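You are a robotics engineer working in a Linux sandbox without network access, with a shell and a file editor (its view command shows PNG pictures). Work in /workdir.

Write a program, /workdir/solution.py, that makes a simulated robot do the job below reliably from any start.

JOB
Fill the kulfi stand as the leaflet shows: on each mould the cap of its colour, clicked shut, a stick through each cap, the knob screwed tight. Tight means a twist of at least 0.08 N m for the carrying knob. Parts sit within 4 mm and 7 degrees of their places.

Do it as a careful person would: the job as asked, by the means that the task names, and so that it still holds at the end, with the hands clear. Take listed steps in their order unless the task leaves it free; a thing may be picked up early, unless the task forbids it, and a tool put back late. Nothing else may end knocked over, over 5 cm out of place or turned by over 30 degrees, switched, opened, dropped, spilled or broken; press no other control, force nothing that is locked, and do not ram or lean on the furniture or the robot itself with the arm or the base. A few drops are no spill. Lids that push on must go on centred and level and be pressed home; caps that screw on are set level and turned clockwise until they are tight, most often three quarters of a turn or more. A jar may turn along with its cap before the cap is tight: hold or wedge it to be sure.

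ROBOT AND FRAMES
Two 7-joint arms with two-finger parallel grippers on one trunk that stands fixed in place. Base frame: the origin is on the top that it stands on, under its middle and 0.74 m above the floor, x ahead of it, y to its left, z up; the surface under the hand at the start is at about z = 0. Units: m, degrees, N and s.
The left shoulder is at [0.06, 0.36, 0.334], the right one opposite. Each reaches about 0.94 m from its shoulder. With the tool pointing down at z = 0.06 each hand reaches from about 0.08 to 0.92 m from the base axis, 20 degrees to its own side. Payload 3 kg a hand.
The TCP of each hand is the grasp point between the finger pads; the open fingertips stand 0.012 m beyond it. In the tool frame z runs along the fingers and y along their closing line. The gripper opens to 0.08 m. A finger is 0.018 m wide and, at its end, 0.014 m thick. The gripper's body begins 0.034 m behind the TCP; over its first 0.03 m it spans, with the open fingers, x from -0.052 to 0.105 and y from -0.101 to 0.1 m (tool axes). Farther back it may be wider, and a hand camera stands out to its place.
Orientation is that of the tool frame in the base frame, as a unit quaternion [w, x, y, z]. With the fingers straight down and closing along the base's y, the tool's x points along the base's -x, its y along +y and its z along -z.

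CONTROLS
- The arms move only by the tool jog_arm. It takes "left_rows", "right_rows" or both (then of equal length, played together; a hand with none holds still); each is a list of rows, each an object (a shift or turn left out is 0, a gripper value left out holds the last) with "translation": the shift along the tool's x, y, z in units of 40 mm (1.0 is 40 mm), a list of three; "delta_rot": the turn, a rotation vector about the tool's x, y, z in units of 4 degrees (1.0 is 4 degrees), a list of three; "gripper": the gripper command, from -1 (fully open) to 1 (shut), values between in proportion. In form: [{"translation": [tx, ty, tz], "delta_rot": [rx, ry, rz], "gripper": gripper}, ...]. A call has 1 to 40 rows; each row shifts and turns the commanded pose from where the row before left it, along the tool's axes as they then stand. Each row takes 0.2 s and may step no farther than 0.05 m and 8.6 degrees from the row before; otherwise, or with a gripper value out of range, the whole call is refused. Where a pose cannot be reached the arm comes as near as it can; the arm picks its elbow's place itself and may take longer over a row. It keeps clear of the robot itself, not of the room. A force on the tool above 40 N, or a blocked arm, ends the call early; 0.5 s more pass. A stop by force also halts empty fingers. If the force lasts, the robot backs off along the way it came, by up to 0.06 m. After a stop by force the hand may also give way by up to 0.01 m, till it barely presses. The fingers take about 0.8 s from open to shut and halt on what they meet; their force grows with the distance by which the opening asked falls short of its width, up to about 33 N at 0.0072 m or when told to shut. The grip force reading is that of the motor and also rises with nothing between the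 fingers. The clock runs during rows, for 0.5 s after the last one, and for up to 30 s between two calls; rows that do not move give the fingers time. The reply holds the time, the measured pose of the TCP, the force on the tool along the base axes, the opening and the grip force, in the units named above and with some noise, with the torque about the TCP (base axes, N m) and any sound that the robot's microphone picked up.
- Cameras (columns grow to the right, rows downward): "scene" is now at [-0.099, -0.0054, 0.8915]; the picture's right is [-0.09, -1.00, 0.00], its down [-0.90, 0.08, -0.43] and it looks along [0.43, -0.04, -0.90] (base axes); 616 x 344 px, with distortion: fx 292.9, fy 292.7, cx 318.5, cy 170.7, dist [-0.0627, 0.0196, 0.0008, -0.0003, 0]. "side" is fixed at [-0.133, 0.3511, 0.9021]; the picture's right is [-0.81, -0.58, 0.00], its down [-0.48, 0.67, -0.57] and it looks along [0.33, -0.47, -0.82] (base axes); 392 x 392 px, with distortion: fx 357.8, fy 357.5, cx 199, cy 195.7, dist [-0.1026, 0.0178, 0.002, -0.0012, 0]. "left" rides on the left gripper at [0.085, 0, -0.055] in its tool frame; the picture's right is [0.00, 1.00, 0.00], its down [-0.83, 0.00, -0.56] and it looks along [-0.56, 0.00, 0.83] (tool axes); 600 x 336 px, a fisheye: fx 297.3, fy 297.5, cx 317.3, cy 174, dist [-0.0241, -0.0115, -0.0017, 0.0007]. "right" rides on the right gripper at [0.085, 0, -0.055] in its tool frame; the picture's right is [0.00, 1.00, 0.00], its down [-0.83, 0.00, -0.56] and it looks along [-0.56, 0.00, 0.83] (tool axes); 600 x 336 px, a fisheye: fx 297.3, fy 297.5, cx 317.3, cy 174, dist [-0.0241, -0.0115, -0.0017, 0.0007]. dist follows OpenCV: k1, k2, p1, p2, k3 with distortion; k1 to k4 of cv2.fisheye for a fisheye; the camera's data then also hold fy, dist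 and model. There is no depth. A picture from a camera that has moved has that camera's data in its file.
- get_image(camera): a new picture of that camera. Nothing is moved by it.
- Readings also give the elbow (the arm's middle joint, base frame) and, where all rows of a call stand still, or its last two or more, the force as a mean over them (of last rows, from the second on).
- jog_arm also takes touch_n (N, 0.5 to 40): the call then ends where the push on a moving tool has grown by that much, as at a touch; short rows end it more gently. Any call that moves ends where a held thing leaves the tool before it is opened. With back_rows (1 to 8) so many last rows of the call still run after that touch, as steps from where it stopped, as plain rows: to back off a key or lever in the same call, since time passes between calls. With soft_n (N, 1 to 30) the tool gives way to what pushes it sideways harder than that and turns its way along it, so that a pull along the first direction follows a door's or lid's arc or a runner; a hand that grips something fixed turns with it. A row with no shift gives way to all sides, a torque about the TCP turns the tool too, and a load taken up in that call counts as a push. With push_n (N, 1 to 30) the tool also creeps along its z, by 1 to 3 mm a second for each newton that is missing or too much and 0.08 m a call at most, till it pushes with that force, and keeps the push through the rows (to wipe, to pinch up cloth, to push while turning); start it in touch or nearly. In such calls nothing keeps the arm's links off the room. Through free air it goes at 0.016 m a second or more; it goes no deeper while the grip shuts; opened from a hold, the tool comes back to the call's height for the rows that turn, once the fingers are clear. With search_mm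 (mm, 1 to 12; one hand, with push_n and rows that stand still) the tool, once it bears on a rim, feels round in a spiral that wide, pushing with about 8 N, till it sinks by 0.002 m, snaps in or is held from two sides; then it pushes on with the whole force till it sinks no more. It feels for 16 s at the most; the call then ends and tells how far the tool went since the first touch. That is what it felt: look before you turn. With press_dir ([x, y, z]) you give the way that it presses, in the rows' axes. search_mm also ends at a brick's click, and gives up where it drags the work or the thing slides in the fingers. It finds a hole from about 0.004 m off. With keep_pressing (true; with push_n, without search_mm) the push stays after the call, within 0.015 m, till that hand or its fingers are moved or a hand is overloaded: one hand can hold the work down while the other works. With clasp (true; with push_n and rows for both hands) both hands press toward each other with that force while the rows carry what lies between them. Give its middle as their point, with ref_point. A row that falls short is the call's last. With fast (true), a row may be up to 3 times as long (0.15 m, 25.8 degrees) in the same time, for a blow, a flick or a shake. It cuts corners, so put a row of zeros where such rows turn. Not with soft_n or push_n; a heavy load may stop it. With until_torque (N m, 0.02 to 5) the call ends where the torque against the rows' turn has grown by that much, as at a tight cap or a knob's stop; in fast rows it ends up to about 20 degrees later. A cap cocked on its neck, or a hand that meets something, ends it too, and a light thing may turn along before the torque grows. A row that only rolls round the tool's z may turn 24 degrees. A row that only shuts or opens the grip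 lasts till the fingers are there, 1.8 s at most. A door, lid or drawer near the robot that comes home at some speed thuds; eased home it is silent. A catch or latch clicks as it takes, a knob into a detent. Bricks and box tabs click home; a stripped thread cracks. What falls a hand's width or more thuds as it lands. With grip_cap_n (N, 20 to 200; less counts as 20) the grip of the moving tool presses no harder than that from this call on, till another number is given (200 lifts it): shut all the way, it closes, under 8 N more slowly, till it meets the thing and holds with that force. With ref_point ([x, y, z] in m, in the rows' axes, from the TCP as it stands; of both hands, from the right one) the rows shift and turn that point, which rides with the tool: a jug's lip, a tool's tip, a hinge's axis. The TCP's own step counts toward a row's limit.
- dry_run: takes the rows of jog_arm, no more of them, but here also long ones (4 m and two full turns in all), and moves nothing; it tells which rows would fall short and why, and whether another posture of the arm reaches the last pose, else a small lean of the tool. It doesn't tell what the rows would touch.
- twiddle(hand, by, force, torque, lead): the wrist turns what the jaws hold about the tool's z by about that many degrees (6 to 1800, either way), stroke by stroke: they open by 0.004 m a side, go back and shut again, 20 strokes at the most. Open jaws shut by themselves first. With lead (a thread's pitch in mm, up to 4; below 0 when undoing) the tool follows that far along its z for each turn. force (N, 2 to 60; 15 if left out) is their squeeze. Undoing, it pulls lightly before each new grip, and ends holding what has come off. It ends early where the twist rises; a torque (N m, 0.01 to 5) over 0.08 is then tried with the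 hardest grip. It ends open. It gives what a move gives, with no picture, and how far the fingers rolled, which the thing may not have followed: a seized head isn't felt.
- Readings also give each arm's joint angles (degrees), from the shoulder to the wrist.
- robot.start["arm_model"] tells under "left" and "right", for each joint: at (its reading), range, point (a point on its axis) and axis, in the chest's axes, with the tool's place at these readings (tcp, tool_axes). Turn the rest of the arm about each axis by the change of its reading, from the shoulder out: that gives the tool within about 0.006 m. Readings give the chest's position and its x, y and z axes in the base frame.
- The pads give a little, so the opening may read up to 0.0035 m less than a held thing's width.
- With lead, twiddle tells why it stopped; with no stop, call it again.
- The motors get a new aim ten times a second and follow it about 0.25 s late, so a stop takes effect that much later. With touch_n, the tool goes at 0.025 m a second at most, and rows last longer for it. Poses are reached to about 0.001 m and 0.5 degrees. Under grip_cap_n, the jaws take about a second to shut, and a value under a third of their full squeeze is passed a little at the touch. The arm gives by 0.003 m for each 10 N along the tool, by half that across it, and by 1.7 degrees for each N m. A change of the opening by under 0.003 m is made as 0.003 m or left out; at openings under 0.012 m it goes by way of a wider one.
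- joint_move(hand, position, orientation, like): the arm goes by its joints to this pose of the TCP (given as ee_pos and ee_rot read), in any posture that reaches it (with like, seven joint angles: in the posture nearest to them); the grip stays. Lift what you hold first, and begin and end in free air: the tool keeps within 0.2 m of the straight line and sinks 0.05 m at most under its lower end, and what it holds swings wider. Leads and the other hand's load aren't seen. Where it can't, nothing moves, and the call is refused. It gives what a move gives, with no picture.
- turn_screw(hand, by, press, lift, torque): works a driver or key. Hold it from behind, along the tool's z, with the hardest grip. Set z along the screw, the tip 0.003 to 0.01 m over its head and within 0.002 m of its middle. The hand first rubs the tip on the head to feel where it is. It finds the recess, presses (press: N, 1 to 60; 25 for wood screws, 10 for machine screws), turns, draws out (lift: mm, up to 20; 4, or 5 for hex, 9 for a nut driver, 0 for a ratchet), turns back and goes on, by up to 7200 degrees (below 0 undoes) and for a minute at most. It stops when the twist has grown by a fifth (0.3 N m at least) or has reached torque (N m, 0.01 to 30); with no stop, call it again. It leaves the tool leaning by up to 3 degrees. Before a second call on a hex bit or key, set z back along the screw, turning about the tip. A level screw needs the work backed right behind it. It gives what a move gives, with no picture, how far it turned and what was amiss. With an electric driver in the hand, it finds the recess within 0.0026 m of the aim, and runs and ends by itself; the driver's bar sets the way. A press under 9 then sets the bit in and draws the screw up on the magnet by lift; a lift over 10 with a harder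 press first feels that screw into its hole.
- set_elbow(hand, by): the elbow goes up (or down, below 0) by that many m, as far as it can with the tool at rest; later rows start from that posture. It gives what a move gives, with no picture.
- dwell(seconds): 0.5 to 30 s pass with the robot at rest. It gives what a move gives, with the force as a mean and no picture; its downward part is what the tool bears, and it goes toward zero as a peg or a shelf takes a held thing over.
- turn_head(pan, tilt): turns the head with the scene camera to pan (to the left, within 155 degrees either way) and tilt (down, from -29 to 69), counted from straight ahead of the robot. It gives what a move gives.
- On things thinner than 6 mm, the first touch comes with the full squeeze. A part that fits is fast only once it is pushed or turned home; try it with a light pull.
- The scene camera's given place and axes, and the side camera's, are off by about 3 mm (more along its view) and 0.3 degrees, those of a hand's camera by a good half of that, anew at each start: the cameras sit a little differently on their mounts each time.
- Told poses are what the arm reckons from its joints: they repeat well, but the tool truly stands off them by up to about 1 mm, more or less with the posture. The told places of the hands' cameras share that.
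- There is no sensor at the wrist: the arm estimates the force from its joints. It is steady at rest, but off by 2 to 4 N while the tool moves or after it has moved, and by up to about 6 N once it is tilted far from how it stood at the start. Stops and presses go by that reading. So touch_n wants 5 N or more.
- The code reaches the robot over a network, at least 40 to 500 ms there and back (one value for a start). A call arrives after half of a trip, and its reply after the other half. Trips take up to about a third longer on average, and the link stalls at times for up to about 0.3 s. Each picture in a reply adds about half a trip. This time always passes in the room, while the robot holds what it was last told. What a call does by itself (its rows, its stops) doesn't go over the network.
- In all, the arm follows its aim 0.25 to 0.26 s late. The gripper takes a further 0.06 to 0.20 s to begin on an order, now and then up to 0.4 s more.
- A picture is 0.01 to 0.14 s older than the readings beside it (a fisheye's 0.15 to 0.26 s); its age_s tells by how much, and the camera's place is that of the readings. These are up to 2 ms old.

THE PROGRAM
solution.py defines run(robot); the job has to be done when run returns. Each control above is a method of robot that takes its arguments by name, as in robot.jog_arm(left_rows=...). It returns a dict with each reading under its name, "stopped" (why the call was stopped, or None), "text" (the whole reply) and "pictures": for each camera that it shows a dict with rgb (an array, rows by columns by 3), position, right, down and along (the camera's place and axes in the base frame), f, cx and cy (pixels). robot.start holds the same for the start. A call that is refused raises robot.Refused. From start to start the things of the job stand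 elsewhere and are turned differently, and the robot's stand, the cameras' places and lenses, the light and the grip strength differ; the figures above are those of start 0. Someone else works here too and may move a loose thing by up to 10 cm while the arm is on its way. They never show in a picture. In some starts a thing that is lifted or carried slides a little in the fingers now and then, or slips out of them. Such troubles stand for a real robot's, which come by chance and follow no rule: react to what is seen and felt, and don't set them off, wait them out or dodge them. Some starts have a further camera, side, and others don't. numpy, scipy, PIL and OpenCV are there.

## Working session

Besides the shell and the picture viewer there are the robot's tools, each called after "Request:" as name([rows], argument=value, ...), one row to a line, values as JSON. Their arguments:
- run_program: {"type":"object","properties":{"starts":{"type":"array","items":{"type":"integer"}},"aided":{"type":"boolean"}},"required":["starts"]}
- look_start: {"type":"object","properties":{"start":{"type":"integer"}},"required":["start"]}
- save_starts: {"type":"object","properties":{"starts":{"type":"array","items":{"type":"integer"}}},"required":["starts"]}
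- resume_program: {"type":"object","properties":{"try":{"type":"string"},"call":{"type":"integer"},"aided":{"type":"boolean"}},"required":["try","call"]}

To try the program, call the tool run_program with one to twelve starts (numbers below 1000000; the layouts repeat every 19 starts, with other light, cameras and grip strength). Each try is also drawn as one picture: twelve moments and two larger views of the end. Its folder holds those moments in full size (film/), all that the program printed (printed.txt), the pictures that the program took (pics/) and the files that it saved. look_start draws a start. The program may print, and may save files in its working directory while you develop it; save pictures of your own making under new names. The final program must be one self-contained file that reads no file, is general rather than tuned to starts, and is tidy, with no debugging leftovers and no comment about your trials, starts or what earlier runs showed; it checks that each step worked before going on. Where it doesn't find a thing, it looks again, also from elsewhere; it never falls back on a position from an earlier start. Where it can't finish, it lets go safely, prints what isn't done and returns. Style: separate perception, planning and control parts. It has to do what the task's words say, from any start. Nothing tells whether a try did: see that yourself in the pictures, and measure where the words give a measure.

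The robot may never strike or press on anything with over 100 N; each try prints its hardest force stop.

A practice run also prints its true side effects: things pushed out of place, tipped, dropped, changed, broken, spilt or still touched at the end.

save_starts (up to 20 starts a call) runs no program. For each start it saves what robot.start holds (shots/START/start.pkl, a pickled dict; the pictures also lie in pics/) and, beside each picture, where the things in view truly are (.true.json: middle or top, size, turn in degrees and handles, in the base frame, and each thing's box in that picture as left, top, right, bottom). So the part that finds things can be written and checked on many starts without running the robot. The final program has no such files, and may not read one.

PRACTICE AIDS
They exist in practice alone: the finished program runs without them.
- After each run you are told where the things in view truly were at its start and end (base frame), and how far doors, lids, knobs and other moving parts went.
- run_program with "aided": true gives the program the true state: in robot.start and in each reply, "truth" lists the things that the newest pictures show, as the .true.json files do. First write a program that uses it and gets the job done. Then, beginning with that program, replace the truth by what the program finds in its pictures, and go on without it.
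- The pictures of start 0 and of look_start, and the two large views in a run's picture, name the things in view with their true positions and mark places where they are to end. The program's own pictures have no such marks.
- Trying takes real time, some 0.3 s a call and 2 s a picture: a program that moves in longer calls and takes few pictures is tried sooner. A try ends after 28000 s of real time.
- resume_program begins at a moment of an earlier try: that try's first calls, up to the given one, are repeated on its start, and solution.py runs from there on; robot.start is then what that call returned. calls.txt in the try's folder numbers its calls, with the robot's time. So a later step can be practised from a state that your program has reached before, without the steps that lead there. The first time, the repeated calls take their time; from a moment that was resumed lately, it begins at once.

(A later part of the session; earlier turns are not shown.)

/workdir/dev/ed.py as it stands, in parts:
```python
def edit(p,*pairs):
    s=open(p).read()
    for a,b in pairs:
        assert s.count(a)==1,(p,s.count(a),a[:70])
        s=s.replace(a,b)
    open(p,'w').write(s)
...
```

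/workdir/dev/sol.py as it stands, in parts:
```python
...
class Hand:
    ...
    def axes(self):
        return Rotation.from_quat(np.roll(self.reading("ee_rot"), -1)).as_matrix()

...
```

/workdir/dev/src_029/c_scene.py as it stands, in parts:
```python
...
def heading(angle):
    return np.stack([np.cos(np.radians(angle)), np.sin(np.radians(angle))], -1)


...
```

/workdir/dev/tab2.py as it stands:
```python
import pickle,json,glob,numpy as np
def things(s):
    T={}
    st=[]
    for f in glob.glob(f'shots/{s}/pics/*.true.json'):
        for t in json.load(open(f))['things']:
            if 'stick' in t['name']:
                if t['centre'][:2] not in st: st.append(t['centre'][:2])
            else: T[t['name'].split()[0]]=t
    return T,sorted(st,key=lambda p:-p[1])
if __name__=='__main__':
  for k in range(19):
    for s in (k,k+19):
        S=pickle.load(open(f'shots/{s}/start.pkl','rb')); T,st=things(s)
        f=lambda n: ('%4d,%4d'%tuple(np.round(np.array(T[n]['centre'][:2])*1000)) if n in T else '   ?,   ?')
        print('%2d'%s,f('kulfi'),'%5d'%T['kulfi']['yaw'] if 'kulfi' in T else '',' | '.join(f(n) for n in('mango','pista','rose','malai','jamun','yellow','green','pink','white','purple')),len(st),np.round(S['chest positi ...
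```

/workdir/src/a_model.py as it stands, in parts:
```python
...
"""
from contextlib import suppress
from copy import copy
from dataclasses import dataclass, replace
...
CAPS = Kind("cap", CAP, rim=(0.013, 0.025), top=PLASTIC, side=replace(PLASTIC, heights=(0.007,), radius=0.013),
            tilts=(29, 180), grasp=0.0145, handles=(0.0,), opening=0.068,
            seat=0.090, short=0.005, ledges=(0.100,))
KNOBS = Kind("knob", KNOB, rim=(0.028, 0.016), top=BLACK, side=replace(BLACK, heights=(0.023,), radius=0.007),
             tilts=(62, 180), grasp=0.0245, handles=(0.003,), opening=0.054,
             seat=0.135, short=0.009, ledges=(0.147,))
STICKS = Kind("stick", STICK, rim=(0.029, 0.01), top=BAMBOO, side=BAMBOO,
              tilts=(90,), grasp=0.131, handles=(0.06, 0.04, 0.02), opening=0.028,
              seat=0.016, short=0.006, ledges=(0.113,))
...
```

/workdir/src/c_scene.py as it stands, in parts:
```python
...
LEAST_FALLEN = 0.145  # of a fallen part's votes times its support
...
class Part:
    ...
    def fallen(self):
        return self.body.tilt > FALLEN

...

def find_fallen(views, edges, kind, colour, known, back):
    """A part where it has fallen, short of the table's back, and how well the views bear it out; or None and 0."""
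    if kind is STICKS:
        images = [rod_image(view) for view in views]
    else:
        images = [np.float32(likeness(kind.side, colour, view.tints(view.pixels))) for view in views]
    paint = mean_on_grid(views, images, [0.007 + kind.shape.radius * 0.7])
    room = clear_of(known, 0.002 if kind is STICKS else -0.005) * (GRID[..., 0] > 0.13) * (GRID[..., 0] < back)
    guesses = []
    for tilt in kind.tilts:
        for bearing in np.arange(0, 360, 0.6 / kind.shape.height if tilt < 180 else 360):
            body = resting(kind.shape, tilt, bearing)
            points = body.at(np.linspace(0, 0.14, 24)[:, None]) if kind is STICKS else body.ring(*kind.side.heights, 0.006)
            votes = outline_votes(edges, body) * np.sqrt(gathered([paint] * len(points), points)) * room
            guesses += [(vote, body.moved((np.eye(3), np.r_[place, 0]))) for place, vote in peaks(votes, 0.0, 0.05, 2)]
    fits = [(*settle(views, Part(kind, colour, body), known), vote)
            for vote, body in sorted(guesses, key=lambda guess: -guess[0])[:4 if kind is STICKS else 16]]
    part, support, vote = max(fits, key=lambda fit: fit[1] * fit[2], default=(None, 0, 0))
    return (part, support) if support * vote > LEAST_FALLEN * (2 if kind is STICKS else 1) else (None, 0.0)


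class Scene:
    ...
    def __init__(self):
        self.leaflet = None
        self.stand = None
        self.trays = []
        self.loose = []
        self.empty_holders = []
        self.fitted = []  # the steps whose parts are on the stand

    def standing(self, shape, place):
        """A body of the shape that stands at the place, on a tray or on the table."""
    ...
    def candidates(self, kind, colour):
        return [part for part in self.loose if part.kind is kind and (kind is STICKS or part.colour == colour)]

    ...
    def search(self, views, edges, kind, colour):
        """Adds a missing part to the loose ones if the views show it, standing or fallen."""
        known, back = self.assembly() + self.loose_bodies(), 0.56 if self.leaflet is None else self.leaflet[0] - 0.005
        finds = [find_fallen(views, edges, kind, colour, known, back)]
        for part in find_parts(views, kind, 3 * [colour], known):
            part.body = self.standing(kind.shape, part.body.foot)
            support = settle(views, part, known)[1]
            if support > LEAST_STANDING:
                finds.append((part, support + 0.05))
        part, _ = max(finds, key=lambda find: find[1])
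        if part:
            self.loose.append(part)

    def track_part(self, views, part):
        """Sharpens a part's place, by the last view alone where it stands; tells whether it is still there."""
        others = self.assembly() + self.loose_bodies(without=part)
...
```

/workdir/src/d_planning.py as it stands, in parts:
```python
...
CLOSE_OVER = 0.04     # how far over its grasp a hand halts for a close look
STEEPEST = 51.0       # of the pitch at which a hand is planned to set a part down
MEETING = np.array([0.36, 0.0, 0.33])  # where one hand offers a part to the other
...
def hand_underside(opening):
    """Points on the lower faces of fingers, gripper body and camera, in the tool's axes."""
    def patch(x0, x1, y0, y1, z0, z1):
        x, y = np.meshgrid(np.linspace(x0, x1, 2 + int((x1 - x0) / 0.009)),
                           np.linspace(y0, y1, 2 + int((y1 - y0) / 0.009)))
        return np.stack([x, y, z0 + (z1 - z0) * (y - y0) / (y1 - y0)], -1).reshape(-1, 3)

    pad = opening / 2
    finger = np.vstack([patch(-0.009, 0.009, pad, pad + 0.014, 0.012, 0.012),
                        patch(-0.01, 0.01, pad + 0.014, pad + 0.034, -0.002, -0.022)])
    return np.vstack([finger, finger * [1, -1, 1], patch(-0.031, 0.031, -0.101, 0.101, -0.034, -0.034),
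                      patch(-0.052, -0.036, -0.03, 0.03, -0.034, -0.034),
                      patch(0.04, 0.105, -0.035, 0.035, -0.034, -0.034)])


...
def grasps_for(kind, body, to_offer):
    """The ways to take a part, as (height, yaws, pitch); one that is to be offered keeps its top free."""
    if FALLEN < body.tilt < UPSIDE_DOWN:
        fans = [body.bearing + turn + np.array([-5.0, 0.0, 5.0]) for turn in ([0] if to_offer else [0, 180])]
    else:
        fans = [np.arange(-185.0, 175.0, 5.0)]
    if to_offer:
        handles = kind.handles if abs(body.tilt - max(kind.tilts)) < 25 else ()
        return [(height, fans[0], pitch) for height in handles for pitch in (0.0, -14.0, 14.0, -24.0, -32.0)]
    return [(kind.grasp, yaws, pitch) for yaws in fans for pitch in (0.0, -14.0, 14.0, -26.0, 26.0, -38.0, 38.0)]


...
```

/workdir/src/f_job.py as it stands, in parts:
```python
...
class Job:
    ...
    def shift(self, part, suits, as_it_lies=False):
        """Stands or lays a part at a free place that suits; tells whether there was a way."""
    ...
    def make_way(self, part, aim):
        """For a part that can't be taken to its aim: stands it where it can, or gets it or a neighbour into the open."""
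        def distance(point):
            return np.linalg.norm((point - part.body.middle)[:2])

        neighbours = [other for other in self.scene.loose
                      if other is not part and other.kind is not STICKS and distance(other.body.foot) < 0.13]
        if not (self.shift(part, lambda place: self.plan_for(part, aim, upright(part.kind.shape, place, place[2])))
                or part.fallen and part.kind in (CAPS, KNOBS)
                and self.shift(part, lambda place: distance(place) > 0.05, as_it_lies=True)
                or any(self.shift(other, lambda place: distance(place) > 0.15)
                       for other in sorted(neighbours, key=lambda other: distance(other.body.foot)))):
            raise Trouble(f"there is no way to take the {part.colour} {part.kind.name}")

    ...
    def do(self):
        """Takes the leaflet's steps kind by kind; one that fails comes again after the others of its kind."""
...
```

View /workdir/dev/a.png

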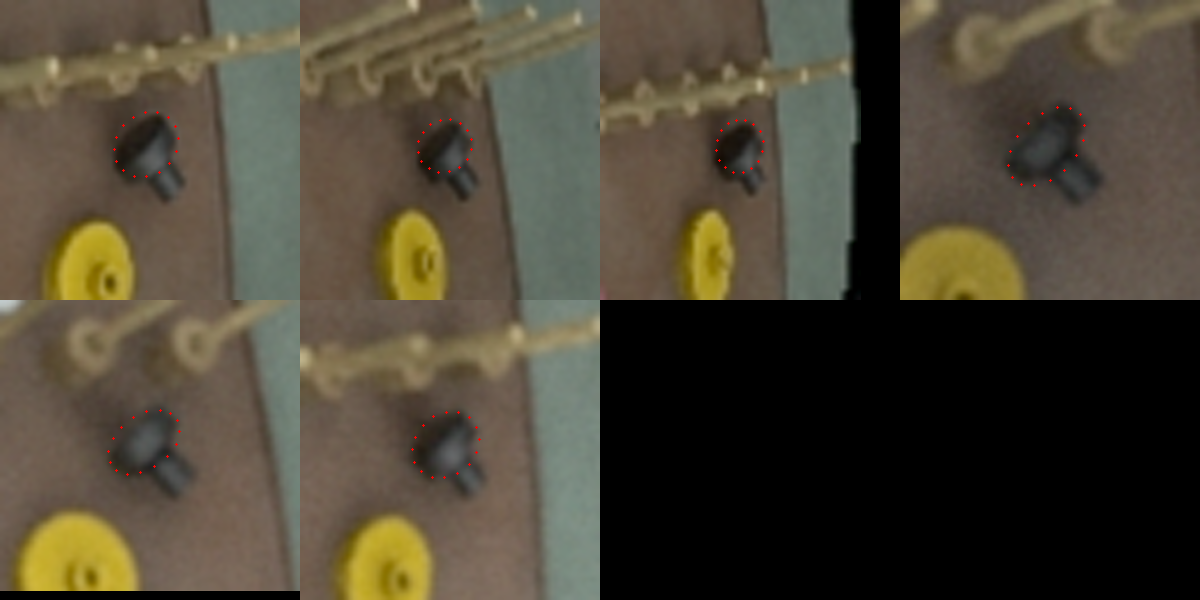

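```bash
cd /workdir && export OMP_NUM_THREADS=1 OPENBLAS_NUM_THREADS=1; (python3 dev/t3.py 0 2 4 6 8 10 12 14 16 18 > /tmp/old0 2>&1 & sleep 3; python3 dev/t3.py 1 3 5 7 9 11 13 15 17 > /tmp/old1 2>&1; wait); cat > /tmp/e.py <<'E'
import sys; sys.path.insert(0,'/workdir/dev')
from ed import *
edit('src/a_model.py',('from contextlib import suppress\n','from collections import Counter\nfrom contextlib import suppress\n'))
edit('src/c_scene.py',
('''def find_fallen(views, edges, kind, colour, known, back):
    """A part where it has fallen, short of the table's back, and how well the views bear it out; or None and 0."""''',
'''def find_fallen(views, edges, kind, colour, known, back, least):
    """A part where it has fallen, short of the table's back, and how well the views bear it out; or None and 0."""'''),
('support * vote > LEAST_FALLEN * (2','support * vote > least * (2'),
('''        self.fitted = []  # the steps whose parts are on the stand
''','''        self.fitted = []         # the steps whose parts are on the stand
        self.misses = Counter()  # how often each part was searched for in vain
'''),
('''        """Adds a missing part to the loose ones if the views show it, standing or fallen."""''',
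 '''        """Adds a missing part to the loose ones if the views show it; after each miss a fainter sign of it will do."""'''),
('''        finds = [find_fallen(views, edges, kind, colour, known, back)]''',
 '''        least = LEAST_FALLEN * 0.85 ** min(self.misses[kind, colour], 3)
        finds = [find_fallen(views, edges, kind, colour, known, back, least)]'''),
('''        if part:
            self.loose.append(part)
''','''        if part:
            self.loose.append(part)
        else:
            self.misses[kind, colour] += 1
'''))
edit('src/d_planning.py',
('''    """Points on the lower faces of fingers, gripper body and camera, in the tool's axes."""''',
 '''    """Points on the faces of fingers, gripper body, camera and wrist that can be its lowest, in the tool's axes."""'''),
('''    return np.vstack([finger, finger * [1, -1, 1], patch(''','''    wrist = [np.r_[0.046 * heading(angle), z] for angle in range(135, 226, 15) for z in (-0.09, -0.11, -0.13, -0.15)]
    return np.vstack([finger, finger * [1, -1, 1], wrist, patch('''),
('''    return [(kind.grasp, yaws, pitch) for yaws in fans for pitch in (0.0, -14.0, 14.0, -26.0, 26.0, -38.0, 38.0)]''',
 '''    return [(kind.grasp, yaws, pitch) for yaws in fans for pitch in PITCHES]'''),
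('''handles for pitch in (0.0, -14.0, 14.0, -24.0, -32.0)]''','''handles for pitch in OFFER_PITCHES]'''),
('''STEEPEST = 51.0 ''','''PITCHES = (0.0, -14.0, 14.0, -20.0, -26.0, 26.0, -38.0, 38.0)  # at which a hand may take a part
OFFER_PITCHES = (0.0, -14.0, 14.0, -24.0, -32.0)               # the same, for a part that it is to offer
STEEPEST = 51.0 '''))
edit('src/f_job.py',
('''        neighbours = [other for other in self.scene.loose
''','''        def in_the_open(place):
            sticks = self.scene.candidates(STICKS, None)
            return distance(place) > 0.05 and all(np.linalg.norm(stick.body.foot - place) > 0.17 for stick in sticks)

        neighbours = [other for other in self.scene.loose
'''),
('''                or part.fallen and part.kind in (CAPS, KNOBS)
                and self.shift(part, lambda place: distance(place) > 0.05, as_it_lies=True)
''','''                or part.fallen and part.kind in (CAPS, KNOBS) and self.shift(part, in_the_open, as_it_lies=True)
'''))
E
python3 /tmp/e.py; sed -n '/^def hand_underside/,/^class Space/p' src/d_planning.py;  (python3 dev/t3.py 0 2 4 6 8 10 12 14 16 18 > /tmp/new0 2>&1 & sleep 3; python3 dev/t3.py 1 3 5 7 9 11 13 15 17 > /tmp/new1 2>&1; wait); diff <(cat /tmp/old0 /tmp/old1 | sed 's/ [0-9]*s$//') <(cat /tmp/new0 /tmp/new1 | sed 's/ [0-9]*s$//')
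```

```text
def hand_underside(opening):
    """Points on the faces of fingers, gripper body, camera and wrist that can be its lowest, in the tool's axes."""
    def patch(x0, x1, y0, y1, z0, z1):
        x, y = np.meshgrid(np.linspace(x0, x1, 2 + int((x1 - x0) / 0.009)),
                           np.linspace(y0, y1, 2 + int((y1 - y0) / 0.009)))
        return np.stack([x, y, z0 + (z1 - z0) * (y - y0) / (y1 - y0)], -1).reshape(-1, 3)

    pad = opening / 2
    finger = np.vstack([patch(-0.009, 0.009, pad, pad + 0.014, 0.012, 0.012),
                        patch(-0.01, 0.01, pad + 0.014, pad + 0.034, -0.002, -0.022)])
    wrist = [np.r_[0.046 * heading(angle), z] for angle in range(135, 226, 15) for z in (-0.09, -0.11, -0.13, -0.15)]
    return np.vstack([finger, finger * [1, -1, 1], wrist, patch(-0.031, 0.031, -0.101, 0.101, -0.034, -0.034),
                      patch(-0.052, -0.036, -0.03, 0.03, -0.034, -0.034),
                      patch(0.04, 0.105, -0.035, 0.035, -0.034, -0.034)])


class Space:
Still running in the background as job /tmp/bash_jobs.1000/9665a783c672 (pid 14391).
```

```bash
cd /tmp/bash_jobs.1000/9665a783c672; head -c 6000 stdout; echo ----; tail -c 1500 stderr; wc -l /tmp/old0 /tmp/old1 /tmp/new0 /tmp/new1
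```

```text
def hand_underside(opening):
    """Points on the faces of fingers, gripper body, camera and wrist that can be its lowest, in the tool's axes."""
    def patch(x0, x1, y0, y1, z0, z1):
        x, y = np.meshgrid(np.linspace(x0, x1, 2 + int((x1 - x0) / 0.009)),
                           np.linspace(y0, y1, 2 + int((y1 - y0) / 0.009)))
        return np.stack([x, y, z0 + (z1 - z0) * (y - y0) / (y1 - y0)], -1).reshape(-1, 3)

    pad = opening / 2
    finger = np.vstack([patch(-0.009, 0.009, pad, pad + 0.014, 0.012, 0.012),
                        patch(-0.01, 0.01, pad + 0.014, pad + 0.034, -0.002, -0.022)])
    wrist = [np.r_[0.046 * heading(angle), z] for angle in range(135, 226, 15) for z in (-0.09, -0.11, -0.13, -0.15)]
    return np.vstack([finger, finger * [1, -1, 1], wrist, patch(-0.031, 0.031, -0.101, 0.101, -0.034, -0.034),
                      patch(-0.052, -0.036, -0.03, 0.03, -0.034, -0.034),
                      patch(0.04, 0.105, -0.035, 0.035, -0.034, -0.034)])


class Space:
5c5
< 8 r:0.2 r:0.5 r:0.1 r:0.0 r:3.3 | l:1.6 l:2.8 l:1.2 l:2.5 l-14:4.1 | l-26:3.6 | l:0.2 l:0.9 r:1.2 r:0.5 r:0.8
---
> 8 r:0.2 r:0.5 r:0.1 r:0.0 r:3.3 | l:1.6 l:2.8 l:1.2 l:2.5 l-20:4.0 | l-20:3.8 | l:0.2 l:0.9 r:1.2 r:0.5 r:0.8
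12,13c12,13
< 3 r:0.2 r:0.2 r:0.1 r:0.1 r:0.6 | l:1.6 l:1.9 l:1.2 l:1.4 l-14:4.4 | l-26:3.6 | l:0.2 r:1.1 r:0.3 r:0.5 r:0.6
< 5 r:0.2 l:1.6 r:0.9 r:0.2 r-14:3.5 | l:1.5 l:2.2 l:1.3 l:0.8 l:3.0 | l:0.6 | l:0.2 l:0.4 l:0.4 r:1.5 r:1.1
---
> 3 r:0.2 r:0.2 r:0.1 r:0.1 r:0.6 | l:1.6 l:1.9 l:1.2 l:1.4 l-20:4.1 | l-26:3.6 | l:0.2 r:1.1 r:0.3 r:0.5 r:0.6
> 5 r:0.2 l:1.6 r:0.9 r:0.2 r-20:3.3 | l:1.5 l:2.2 l:1.3 l:0.8 l:3.0 | l:0.6 | l:0.2 l:0.4 l:0.4 r:1.5 r:1.1
18c18
< 15 r:0.2 r:0.2 r:0.1 r:0.0 r:2.5 | l:1.6 l:2.2 l:1.2 l:1.2 l-14:3.8 | l-26:3.4 | l:0.2 r:1.1 r:0.3 r:0.5 r:0.8
---
> 15 r:0.2 r:0.2 r:0.1 r:0.0 r:2.5 | l:1.6 l:2.2 l:1.2 l:1.2 l-20:3.8 | l-26:3.4 | l:0.2 r:1.1 r:0.3 r:0.5 r:0.8
----
  10 /tmp/old0
   9 /tmp/old1
  10 /tmp/new0
   9 /tmp/new1
  38 total
```

```bash
cd /workdir; wc -l src/*; cat dev/build.sh; cat dev/t3.py
```

```text
   130 src/a_model.py
   277 src/b_vision.py
   525 src/c_scene.py
   570 src/d_planning.py
   196 src/e_control.py
   397 src/f_job.py
  2095 total
#!/bin/bash
# usage: build.sh [extra dev files]   (no args: clean final build)
cd /workdir; cat src/[a-z]_*.py "$@" > solution.py; python3 -c "import ast;ast.parse(open('solution.py').read())"
from vt import *
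from tab2 import things
names=dict(mango=0,pista=1,rose=2,malai=3,jamun=4)
ROOM=pickle.load(open('/workdir/dev/room.pkl','rb'))
def truth_scene(s):
    T,st=things(s); sc=Scene(); sc.stand=Stand(np.array(T['kulfi']['centre'][:2]),(T['kulfi']['yaw']-90-144)%72+144.)
    for n,k in names.items(): sc.loose.append(Part(MOULDS,COLOURS[k],upright(MOULD,T[n]['centre'],T[n]['foot_top_z'][0])))
    for n in COLOURS: sc.loose.append(Part(CAPS,n,upright(CAP,T[n]['centre'],0.004)))
    y,p=np.array(T['yellow']['centre']),np.array(T['pink']['centre']); sc.loose.append(Part(KNOBS,'black',upright(KNOB,y+0.1035*unit(y-p),0.004)))
    for x in st: sc.loose.append(Part(STICKS,'bamboo',upright(STICK,x,0.004)))
    if s in ROOM: sc.trays=[Tray(*t) for t in ROOM[s][0]]; sc.leaflet=ROOM[s][1]
    else:
        a=T['yellow']['yaw']+90; c=y[:2]+0.015*heading(a)-0.018*heading(a+90)
        sc.trays=[Tray(c,a),Tray(np.array([0.372,c[1]+0.597]),0.)]; sc.leaflet=np.array([0.552,c[1]+0.295])
    return sc
def arms_of(s):
    S=pickle.load(open(f'shots/{s}/start.pkl','rb'))
    arms={h:Arm(S['arm_model'][h],np.array(S['chest position'])) for h in HANDS}
    for h,o in(('left','right'),('right','left')): arms[h]=arms[h].among(arms[o].capsules(PARKED))
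    return arms
def space_of(sc,part=None): return Space(sc.assembly()+sc.loose_bodies(part),sc.trays,sc.leaflet)
if __name__=='__main__':
  for s in map(int,sys.argv[1:]):
    sc=truth_scene(s); arms=arms_of(s)
    use='right'; out=[]; t=time.time()
    for kind,c in STEPS:
        part=sc.candidates(kind,c)[0]; sp=space_of(sc,part)
        pl=plan_pick(arms,sp,kind,part.body,aim_at_home(kind,c,sc),lambda h,p:0.8*(h!=use))
        if pl is None: out.append('NONE')
        else:
            use=pl.hand; ok=plan_travel(arms[use],PARKED,pl.posture,sp) is not None
            out.append('%s%s:%.1f%s'%(use[0],'%+d'%pl.pose[4] if pl.pose[4] else '',pl.cost,'s'*int(pl.sidestep.any())+('' if ok else '!T')))
        sc.loose.remove(part); sc.fitted.append((kind,c))
    print(s,' '.join(out[:5]),'|',' '.join(out[5:10]),'|',out[10],'|',' '.join(out[11:]),'%.0fs'%(time.time()-t),flush=True)
```

```bash
cd /workdir; cat /tmp/new0 /tmp/new1; dev/build.sh dev/harness.py; wc -l solution.py; cat dev/harness.py | head -80
```

```text
0 r:0.5 r:0.9 r:0.2 r:0.0 r-14:3.4 | l:2.5 l-14:4.7 l:1.1 l:3.5 NONE | r+14:4.0 | r:1.0 r:1.3 r:0.6 r:0.5 r:0.9 33s
2 r:0.3 r:0.7 r:0.3 r:0.0 r:2.1 | l:1.9 l:3.8 l:1.2 l:1.9 NONE | r+14:4.1 | r:0.4 r:0.9 r:0.5 r:0.4 r:0.9 28s
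4 r:0.2 r-14:1.8 r:0.1 r:0.1 r-14:3.5 | l:1.5 l:2.0 l:1.2 l:0.7 l:1.5 | l:0.4 | l:0.2 l:0.8 l:0.1 r:1.3 r:0.8 32s
6 r:0.2 l:1.9 r:0.9 r:0.0 r-14:3.0 | l:1.6 l:2.8 l:1.2 l:1.3 l-14:3.2 | l-14:2.1 | l:0.2 l:0.8 l:0.1 r:1.4 r:0.9 32s
8 r:0.2 r:0.5 r:0.1 r:0.0 r:3.3 | l:1.6 l:2.8 l:1.2 l:2.5 l-20:4.0 | l-20:3.8 | l:0.2 l:0.9 r:1.2 r:0.5 r:0.8 35s
10 r:1.6 l:3.5 r-14:2.6 r:0.6 r-14:3.0 | l:2.6 l:2.5 l:1.4 l:1.3 l:3.4 | l:0.6 | l:0.9 l:0.8 l:0.1 l:0.2 l:1.2 39s
12 r:0.3 l:3.4 r:0.9 r:0.0 r-26:5.4 | l:1.7 l:2.2 l:1.3 l:0.9 l:3.4 | l:0.5 | l:0.4 l:0.7 l:0.2 l:0.2 r:2.1 46s
14 r:1.1 r:0.9 r:0.1 r:0.1 r:2.0 | l:1.7 l-14:4.4 l:1.2 l:3.9 NONE | r+14:4.9 | r:1.7 r:1.5 r:0.9 r:0.8 r:0.7 34s
16 r:0.7 l:3.1 l-14:3.2 l:1.8 r-14:4.7 | l:2.4 l:2.1 l:1.2 l:1.1 l:3.3 | l:0.7 | l:0.8 l:0.7 l:0.2 l:0.3 l:1.4 48s
18 r:0.2 r:0.3 r:0.1 r:0.1 r-14:4.1 | l:1.8 l-14:4.4 l:1.2 l:2.8 NONE | r+14:4.8 | r:0.6 r:0.8 r:0.6 r:0.6 r:1.0 37s
1 r:0.2 l:1.8 r:0.9 r:0.0 r-14:5.0s | l:1.5 l:2.7 l:1.2 l:0.7 l:2.6 | l:0.6 | l:0.2 l:0.7 l:0.2 r:1.5 r:1.1 35s
3 r:0.2 r:0.2 r:0.1 r:0.1 r:0.6 | l:1.6 l:1.9 l:1.2 l:1.4 l-20:4.1 | l-26:3.6 | l:0.2 r:1.1 r:0.3 r:0.5 r:0.6 27s
5 r:0.2 l:1.6 r:0.9 r:0.2 r-20:3.3 | l:1.5 l:2.2 l:1.3 l:0.8 l:3.0 | l:0.6 | l:0.2 l:0.4 l:0.4 r:1.5 r:1.1 32s
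7 r:0.9 l:1.8 l-14:2.9 l:0.2 r-26:4.6 | r:2.5 l:3.2 l:1.2 l:1.0 l:2.2 | l:0.6 | l:1.1 l:0.8 l:0.1 l:0.2 l:0.9 43s
9 r:0.2 r-14:1.7 r:0.1 r:0.0 r:3.2 | l:1.6 l:3.1 l:1.3 l:1.2 l:3.6 | l:0.5 | l:0.2 l:0.7 l:0.1 r:1.6 r:1.1 37s
11 r:0.2 l:1.5 r:0.9 r:0.0 r-14:2.6 | l:1.6 l:2.4 l:1.2 l:1.0 l:2.8 | l:0.5 | l:0.2 l:0.4 l:0.3 r:1.5 r:1.1 33s
13 r:0.3 l-14:3.7 r:1.0 r:0.1 r-14:2.6 | l:1.5 l:1.6 l:1.2 l:0.7 l:1.1 | l:0.4 | l:0.3 l:0.7 l:0.2 l:0.2 r:1.4 34s
15 r:0.2 r:0.2 r:0.1 r:0.0 r:2.5 | l:1.6 l:2.2 l:1.2 l:1.2 l-20:3.8 | l-26:3.4 | l:0.2 r:1.1 r:0.3 r:0.5 r:0.8 31s
17 r:0.2 l:1.8 r:0.9 r:0.0 r-14:2.6 | l:1.6 l:2.9 l:1.1 l:0.9 l:3.1 | l-14:2.1 | l:0.2 l:0.6 l:0.2 r:1.4 r:1.0 39s
2174 solution.py


# ---- development harness ----
import pickle, sys, traceback
np.set_printoptions(precision=4, suppress=True, linewidth=220)
LOG=[]; TAG=['']; TRACE=open('trace.txt','w',buffering=1); NCALL=[0]; TRUTH={}; JOB=[None]
def T_(s): TRACE.write(s+'\n')
_look=Hand.look; _call=Hand.call
def look(self):
    v=_look(self); p=dict(self.readings['pictures'][self.side]); p['cam']=self.side; p['mount']=self.mount
    f=sys._getframe(1); p['tag']=TAG[0]+' '+f.f_code.co_name+'<'+f.f_back.f_code.co_name
    p['read']={k:x for k,x in self.readings.items() if k not in('pictures','arm_model','text')}; LOG.append(p); v.index=len(LOG)-1
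    j=JOB[0]
    if j: 
        import copy
        sc=j.scene; B=lambda b:(b.foot.copy(),b.axis.copy())
        p['scene']=dict(stand=None if sc.stand is None else (sc.stand.centre.copy(),sc.stand.angle),loose=[(q.kind.name,q.colour,*B(q.body)) for q in sc.loose],fitted=[(k.name,c) for k,c in sc.fitted],held=None if not self.held else (self.held.kind.name,self.held.colour,*B(self.held.body)))
    T_(f'   picture {len(LOG)-1} {p["tag"]}')
    for t in self.readings.get('truth',[]):
        if 'stick' in t['name']:
            if t['tilt']>4: T_(f"      truth: stick {t['centre']} tilt {t['tilt']}")
            continue
        o=TRUTH.get(t['name']); TRUTH[t['name']]=t
        if o and (np.abs(np.array(o['centre'])-t['centre']).max()>0.0015 or abs(o['tilt']-t['tilt'])>1): T_(f"      truth: {t['name']} {o['centre']} -> {t['centre']} tilt {t['tilt']} yaw {t['yaw']}")
    return v
def call(self,control,**a):
    try: r=_call(self,control,**a)
    except Trouble as t:
        T_(f'REFUSED {control} {t}'); raise
    NCALL[0]+=1
    if control not in('dwell','get_image') or r.get('heard'):
        extra=[l[:230] for l in r['text'].split('\n') if not l.startswith(('left_','right_','time_s','chest','head','left joints','right joints'))]
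        opt={k:(len(x) if k.endswith('rows') else x) for k,x in a.items() if k not in('hand','position','orientation','like','press_dir')}
        dq=np.abs(self.posture-a['like']).max().round(1) if 'like' in a else ''
        T_(f"{NCALL[0]} t{r.get('time_s')} {self.side[0]} {control[:3]} {' '.join(f'{k[-6:]}={x}' for k,x in opt.items())} {self.pose[:3].round(4)} {self.pose[3:].round(1)} F{self.reading('ft_force')} w{self.opening} q{self.posture.round().astype(int).tolist()} {dq} {extra or ''}".replace(', ',','))
    return r
Hand.look=look; Hand.call=call
_fit=fit_bodies
def fit_bodies(view,bodies,spread,reach,others=(),pivot=None,frame=np.eye(3)):
    m,s=_fit(view,bodies,spread,reach,others,pivot,frame); b=bodies[0].moved(m); f=sys._getframe(1)
    if f.f_back.f_code.co_name!='settle': T_(f"      fit {f.f_back.f_code.co_name if f.f_code.co_name=='refit' else f.f_code.co_name} n{len(bodies)} r{reach} support {s:.2f} foot {b.foot.round(4)} moved {((b.foot-bodies[0].foot)@frame*1000).round(1)} turn {(Rotation.from_matrix(m[0]).as_rotvec(degrees=True)@frame).round(1)}")
    return m,s
_step=Job.take_step
def take_step(self,kind,colour):
    TAG[0]=colour+'-'+kind.name; T_('== '+TAG[0]); return _step(self,kind,colour)
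Job.take_step=take_step
_init=Job.__init__
def init(self,robot): _init(self,robot); JOB[0]=self
Job.__init__=init
_ts=Scene.take_survey
def ts(self,views):
    _ts(self,views); T_(f'   survey: {self.stand} '+' '.join(f'{p.colour}-{p.kind.name}{p.body.foot[:2].round(3)}'+(f'T{p.body.tilt:.0f}B{p.body.bearing:.0f}' if p.fallen else '') for p in self.loose))
Scene.take_survey=ts
_ti=Trouble.__init__
def ti(self,*a): T_('!! '+str(a[0])); Exception.__init__(self,*a)
Trouble.__init__=ti
_play=Hand.play
def play(self,poses,**o):
    known=self.commanded is not None; st=_play(self,poses,**o)
    if not st: ERR.append((known,*(self.pose-poses[-1])))
    return st
ERR=[]; Hand.play=play
import time as _t; T0=_t.time()
def savelog(): pickle.dump(LOG,open('log.pkl','wb')); np.save('err.npy',np.array(ERR)); T_(f'real {_t.time()-T0:.0f} cpu {_t.process_time():.0f}')
_run=run
def run(robot):
    try:
        _run(robot)
        tr=robot.get_image(camera='scene').get('truth')
        if tr: pickle.dump(tr,open('end_truth.pkl','wb'))
    finally: savelog()

_lah=Hand.look_at_held
def look_at_held(self):
    old=self.held.body; r=_lah(self); new=self.held.body; k=self.held.kind
    d=(new.at(k.grasp)-old.at(k.grasp))*1000; a=np.degrees(np.arccos(min(1,new.axis@old.axis)))
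    T_(f"      held {'SLID ' if np.linalg.norm(d)>2.8 or a>3 else ''}{k.name} by {d.round(1)} turn {a:.1f} foot in tool {(new.foot*1000).round(1)}")
    return r
Hand.look_at_held=look_at_held
```

Request:
run_program(starts=[110,117], aided=true)

```text
start 110: the program ran to its end; ended at 1031 s after 569 calls; force stops 0; side effects: none; picture: runs/038_start110/film.png
truly, at the start (base frame, m): kulfi stand middle [0.406, -0.055, 0.074], turned -88.0 degrees; mango mould middle [0.284, 0.154, 0.048], turned -92.0 degrees; bamboo stick middle [0.463, -0.26, 0.074], turned -91.0 degrees; pista mould middle [0.43, 0.309, 0.048], turned -92.0 degrees; bamboo stick middle [0.462, -0.31, 0.074], turned -91.0 degrees; rose mould middle [0.362, 0.221, 0.048], turned -92.0 degrees; bamboo stick middle [0.461, -0.36, 0.074], turned -91.0 degrees; malai mould middle [0.468, 0.104, 0.048], turned -49.0 degrees; bamboo stick middle [0.46, -0.41, 0.074], turned -91.0 degrees; jamun mould middle [0.235, 0.315, 0.048], turned -103.0 degrees; bamboo stick middle [0.459, -0.46, 0.074], turned -91.0 degrees; yellow mould cap middle [0.362, -0.338, 0.016], turned -91.0 degrees; green mould cap middle [0.272, -0.341, 0.016], turned -91.0 degrees; pink mould cap middle [0.368, -0.253, 0.016], turned -91.0 degrees; white mould cap middle [0.278, -0.256, 0.016], turned -91.0 degrees; purple mould cap middle [0.275, -0.426, 0.016], turned -91.0 degrees
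truly, at the end (base frame, m): kulfi stand middle [0.406, -0.055, 0.074], turned -88.0 degrees; mango mould middle [0.342, -0.058, 0.056], turned -90.0 degrees; bamboo stick middle [0.385, 0.005, 0.086], turned -120.0 degrees; pista mould middle [0.388, -0.117, 0.056], turned -95.0 degrees; bamboo stick middle [0.457, -0.015, 0.086], turned -8.0 degrees; rose mould middle [0.458, -0.091, 0.056], turned -95.0 degrees; bamboo stick middle [0.459, -0.091, 0.086], turned -80.0 degrees; malai mould middle [0.457, -0.016, 0.056], turned -47.0 degrees; bamboo stick middle [0.388, -0.117, 0.086], turned -91.0 degrees; jamun mould middle [0.385, 0.005, 0.056], turned -9.0 degrees; bamboo stick middle [0.342, -0.058, 0.086], turned -43.0 degrees; yellow mould cap middle [0.342, -0.058, 0.102], turned -44.0 degrees; green mould cap middle [0.388, -0.117, 0.102], turned 53.0 degrees; pink mould cap middle [0.458, -0.091, 0.102], turned -60.0 degrees; white mould cap middle [0.457, -0.016, 0.102], turned -113.0 degrees; purple mould cap middle [0.385, 0.005, 0.102], turned -37.0 degrees
green cap: the green cap is not where it was; looking again

start 117: the program ran to its end; ended at 1225 s after 624 calls; force stops 0; side effects: none; picture: runs/038_start117/film.png
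truly, at the start (base frame, m): kulfi stand middle [0.401, -0.057, 0.074], turned -78.0 degrees; mango mould middle [0.288, 0.137, 0.048], turned -87.0 degrees; bamboo stick middle [0.459, -0.258, 0.074], turned -88.0 degrees; pista mould middle [0.419, 0.304, 0.048], turned -87.0 degrees; bamboo stick middle [0.461, -0.308, 0.074], turned -88.0 degrees; rose mould middle [0.359, 0.211, 0.048], turned -87.0 degrees; bamboo stick middle [0.462, -0.358, 0.074], turned -88.0 degrees; malai mould middle [0.425, 0.135, 0.048], turned -46.0 degrees; bamboo stick middle [0.464, -0.408, 0.074], turned -88.0 degrees; jamun mould middle [0.289, 0.252, 0.048], turned -43.0 degrees; bamboo stick middle [0.465, -0.458, 0.074], turned -88.0 degrees; yellow mould cap middle [0.362, -0.341, 0.016], turned -88.0 degrees; green mould cap middle [0.272, -0.349, 0.016], turned -88.0 degrees; pink mould cap middle [0.364, -0.256, 0.016], turned -88.0 degrees; white mould cap middle [0.274, -0.264, 0.016], turned -88.0 degrees; purple mould cap middle [0.279, -0.434, 0.016], turned -88.0 degrees
truly, at the end (base frame, m): kulfi stand middle [0.401, -0.057, 0.074], turned -78.0 degrees; mango mould middle [0.338, -0.071, 0.056], turned -92.0 degrees; bamboo stick middle [0.338, -0.07, 0.086], turned -34.0 degrees; pista mould middle [0.394, -0.121, 0.056], turned -94.0 degrees; bamboo stick middle [0.394, -0.121, 0.086], turned -93.0 degrees; rose mould middle [0.46, -0.084, 0.056], turned -82.0 degrees; bamboo stick middle [0.462, -0.358, 0.074], turned -88.0 degrees; malai mould middle [0.445, -0.009, 0.056], turned -44.0 degrees; bamboo stick middle [0.46, -0.083, 0.086], turned -69.0 degrees; jamun mould middle [0.369, 0.0, 0.06], turned -104.0 degrees; bamboo stick middle [0.444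, -0.009, 0.086], turned 3.0 degrees; yellow mould cap middle [0.338, -0.071, 0.102], turned -36.0 degrees; green mould cap middle [0.394, -0.121, 0.102], turned -150.0 degrees; pink mould cap middle [0.46, -0.084, 0.102], turned -53.0 degrees; white mould cap middle [0.445, -0.009, 0.102], turned -90.0 degrees; purple mould cap middle [0.279, -0.434, 0.016], turned -88.0 degrees
purple mould: the right hand was stopped: stopped in row 4 (right hand): the held thing left the tool; the commanded pose is now the measured one; looking again
purple mould: the right hand was stopped: stopped in row 1 (right hand): the held thing left the tool; the commanded pose is now the measured one; looking again
purple mould: the mould is not to be seen; looking again
purple mould: the mould is not to be seen; looking again
purple mould: the mould is not to be seen; looking again
purple mould: the mould is not to be seen; looking again
Not done: purple mould (the mould is not to be seen)
Not done: purple cap (its mould is not done)
Not done: purple stick (its cap is not done)
```

```bash
cd /workdir; grep -n "==\|!!\|survey\|truth" runs/038_start117/trace.txt | cut -c1-260 | head -70
```

```text
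9:   picture 2  survey<do
11:   picture 3  survey<do
13:   picture 4  survey<do
14:!! joint_move was refused: it found no way there; nothing moved
19:   picture 5  survey<do
21:   picture 6  survey<do
23:   picture 7  survey<do
24:   survey: Stand(centre=array([ 0.4  , -0.058]), angle=np.float64(191.0)) white-cap[ 0.272 -0.266] pink-cap[ 0.362 -0.258] yellow-cap[ 0.36  -0.342] green-cap[ 0.27 -0.35] purple-cap[ 0.276 -0.436] white-mould[0.424 0.134] pink-mould[0.358 0.21 ] yellow-mou
25:== yellow-mould
40:      truth: mango mould [0.288, 0.137, 0.048] -> [0.337, -0.07, 0.229] tilt 0 yaw -91.0
49:      truth: mango mould [0.337, -0.07, 0.229] -> [0.337, -0.07, 0.113] tilt 0 yaw -91.0
65:      truth: mango mould [0.337, -0.07, 0.113] -> [0.338, -0.07, 0.056] tilt 0 yaw -91.0
68:== green-mould
84:      truth: pista mould [0.419, 0.304, 0.048] -> [0.394, -0.122, 0.229] tilt 0 yaw -93.0
93:      truth: pista mould [0.394, -0.122, 0.229] -> [0.393, -0.122, 0.114] tilt 0 yaw -93.0
109:      truth: pista mould [0.393, -0.122, 0.114] -> [0.394, -0.122, 0.056] tilt 0 yaw -93.0
112:== pink-mould
128:      truth: rose mould [0.359, 0.211, 0.048] -> [0.46, -0.084, 0.23] tilt 0 yaw -81.0
137:      truth: rose mould [0.46, -0.084, 0.23] -> [0.459, -0.084, 0.112] tilt 0 yaw -81.0
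152:      truth: rose mould [0.459, -0.084, 0.112] -> [0.459, -0.083, 0.056] tilt 0 yaw -81.0
155:== white-mould
171:      truth: malai mould [0.425, 0.135, 0.048] -> [0.444, -0.009, 0.229] tilt 0 yaw -44.0
180:      truth: malai mould [0.444, -0.009, 0.229] -> [0.444, -0.009, 0.113] tilt 0 yaw -44.0
195:      truth: malai mould [0.444, -0.009, 0.113] -> [0.444, -0.009, 0.056] tilt 0 yaw -44.0
198:== purple-mould
212:!! the right hand was stopped: stopped in row 4 (right hand): the held thing left the tool; the commanded pose is now the measured one
217:   picture 30 purple-mould survey<attempt
219:   picture 31 purple-mould survey<attempt
221:   picture 32 purple-mould survey<attempt
225:   picture 33 purple-mould survey<attempt
227:   picture 34 purple-mould survey<attempt
229:   picture 35 purple-mould survey<attempt
230:   survey: Stand(centre=array([ 0.4  , -0.058]), angle=np.float64(193.0)) white-cap[ 0.272 -0.264] pink-cap[ 0.362 -0.258] yellow-cap[ 0.36  -0.342] green-cap[ 0.27 -0.35] purple-cap[ 0.278 -0.434] bamboo-stick[ 0.464 -0.46 ] bamboo-stick[ 0.462 -0.408] ba
231:== purple-mould
249:      truth: jamun mould [0.289, 0.251, 0.048] -> [0.368, -0.004, 0.23] tilt 0 yaw -110.0
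257:!! the right hand was stopped: stopped in row 1 (right hand): the held thing left the tool; the commanded pose is now the measured one
261:   picture 39 purple-mould survey<attempt
262:      truth: jamun mould [0.368, -0.004, 0.23] -> [0.369, 0.0, 0.06] tilt 17 yaw -104.0
264:   picture 40 purple-mould survey<attempt
266:   picture 41 purple-mould survey<attempt
270:   picture 42 purple-mould survey<attempt
272:   picture 43 purple-mould survey<attempt
274:   picture 44 purple-mould survey<attempt
275:   survey: Stand(centre=array([ 0.398, -0.058]), angle=np.float64(192.0)) white-cap[ 0.272 -0.266] pink-cap[ 0.362 -0.258] yellow-cap[ 0.36  -0.344] green-cap[ 0.27 -0.35] purple-cap[ 0.276 -0.436] bamboo-stick[ 0.456 -0.26 ] bamboo-stick[ 0.464 -0.462] ba
276:== purple-mould
284:!! the mould is not to be seen
287:   picture 46 purple-mould survey<attempt
289:   picture 47 purple-mould survey<attempt
291:   picture 48 purple-mould survey<attempt
295:   picture 49 purple-mould survey<attempt
297:   picture 50 purple-mould survey<attempt
299:   picture 51 purple-mould survey<attempt
300:   survey: Stand(centre=array([ 0.4  , -0.058]), angle=np.float64(192.0)) white-cap[ 0.272 -0.266] pink-cap[ 0.362 -0.258] yellow-cap[ 0.36  -0.342] green-cap[ 0.27 -0.35] purple-cap[ 0.276 -0.436] bamboo-stick[ 0.456 -0.258] bamboo-stick[ 0.462 -0.41 ] ba
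301:== purple-mould
312:!! the mould is not to be seen
315:   picture 53 purple-mould survey<attempt
317:   picture 54 purple-mould survey<attempt
319:   picture 55 purple-mould survey<attempt
323:   picture 56 purple-mould survey<attempt
325:   picture 57 purple-mould survey<attempt
327:   picture 58 purple-mould survey<attempt
328:   survey: Stand(centre=array([ 0.4  , -0.058]), angle=np.float64(192.0)) white-cap[ 0.272 -0.264] pink-cap[ 0.362 -0.258] yellow-cap[ 0.36  -0.342] green-cap[ 0.27 -0.35] purple-cap[ 0.278 -0.434] bamboo-stick[ 0.464 -0.46 ] bamboo-stick[ 0.462 -0.41 ] ba
329:== purple-mould
340:!! the mould is not to be seen
343:   picture 60 purple-mould survey<attempt
345:   picture 61 purple-mould survey<attempt
347:   picture 62 purple-mould survey<attempt
351:   picture 63 purple-mould survey<attempt
353:   picture 64 purple-mould survey<attempt
355:   picture 65 purple-mould survey<attempt
```

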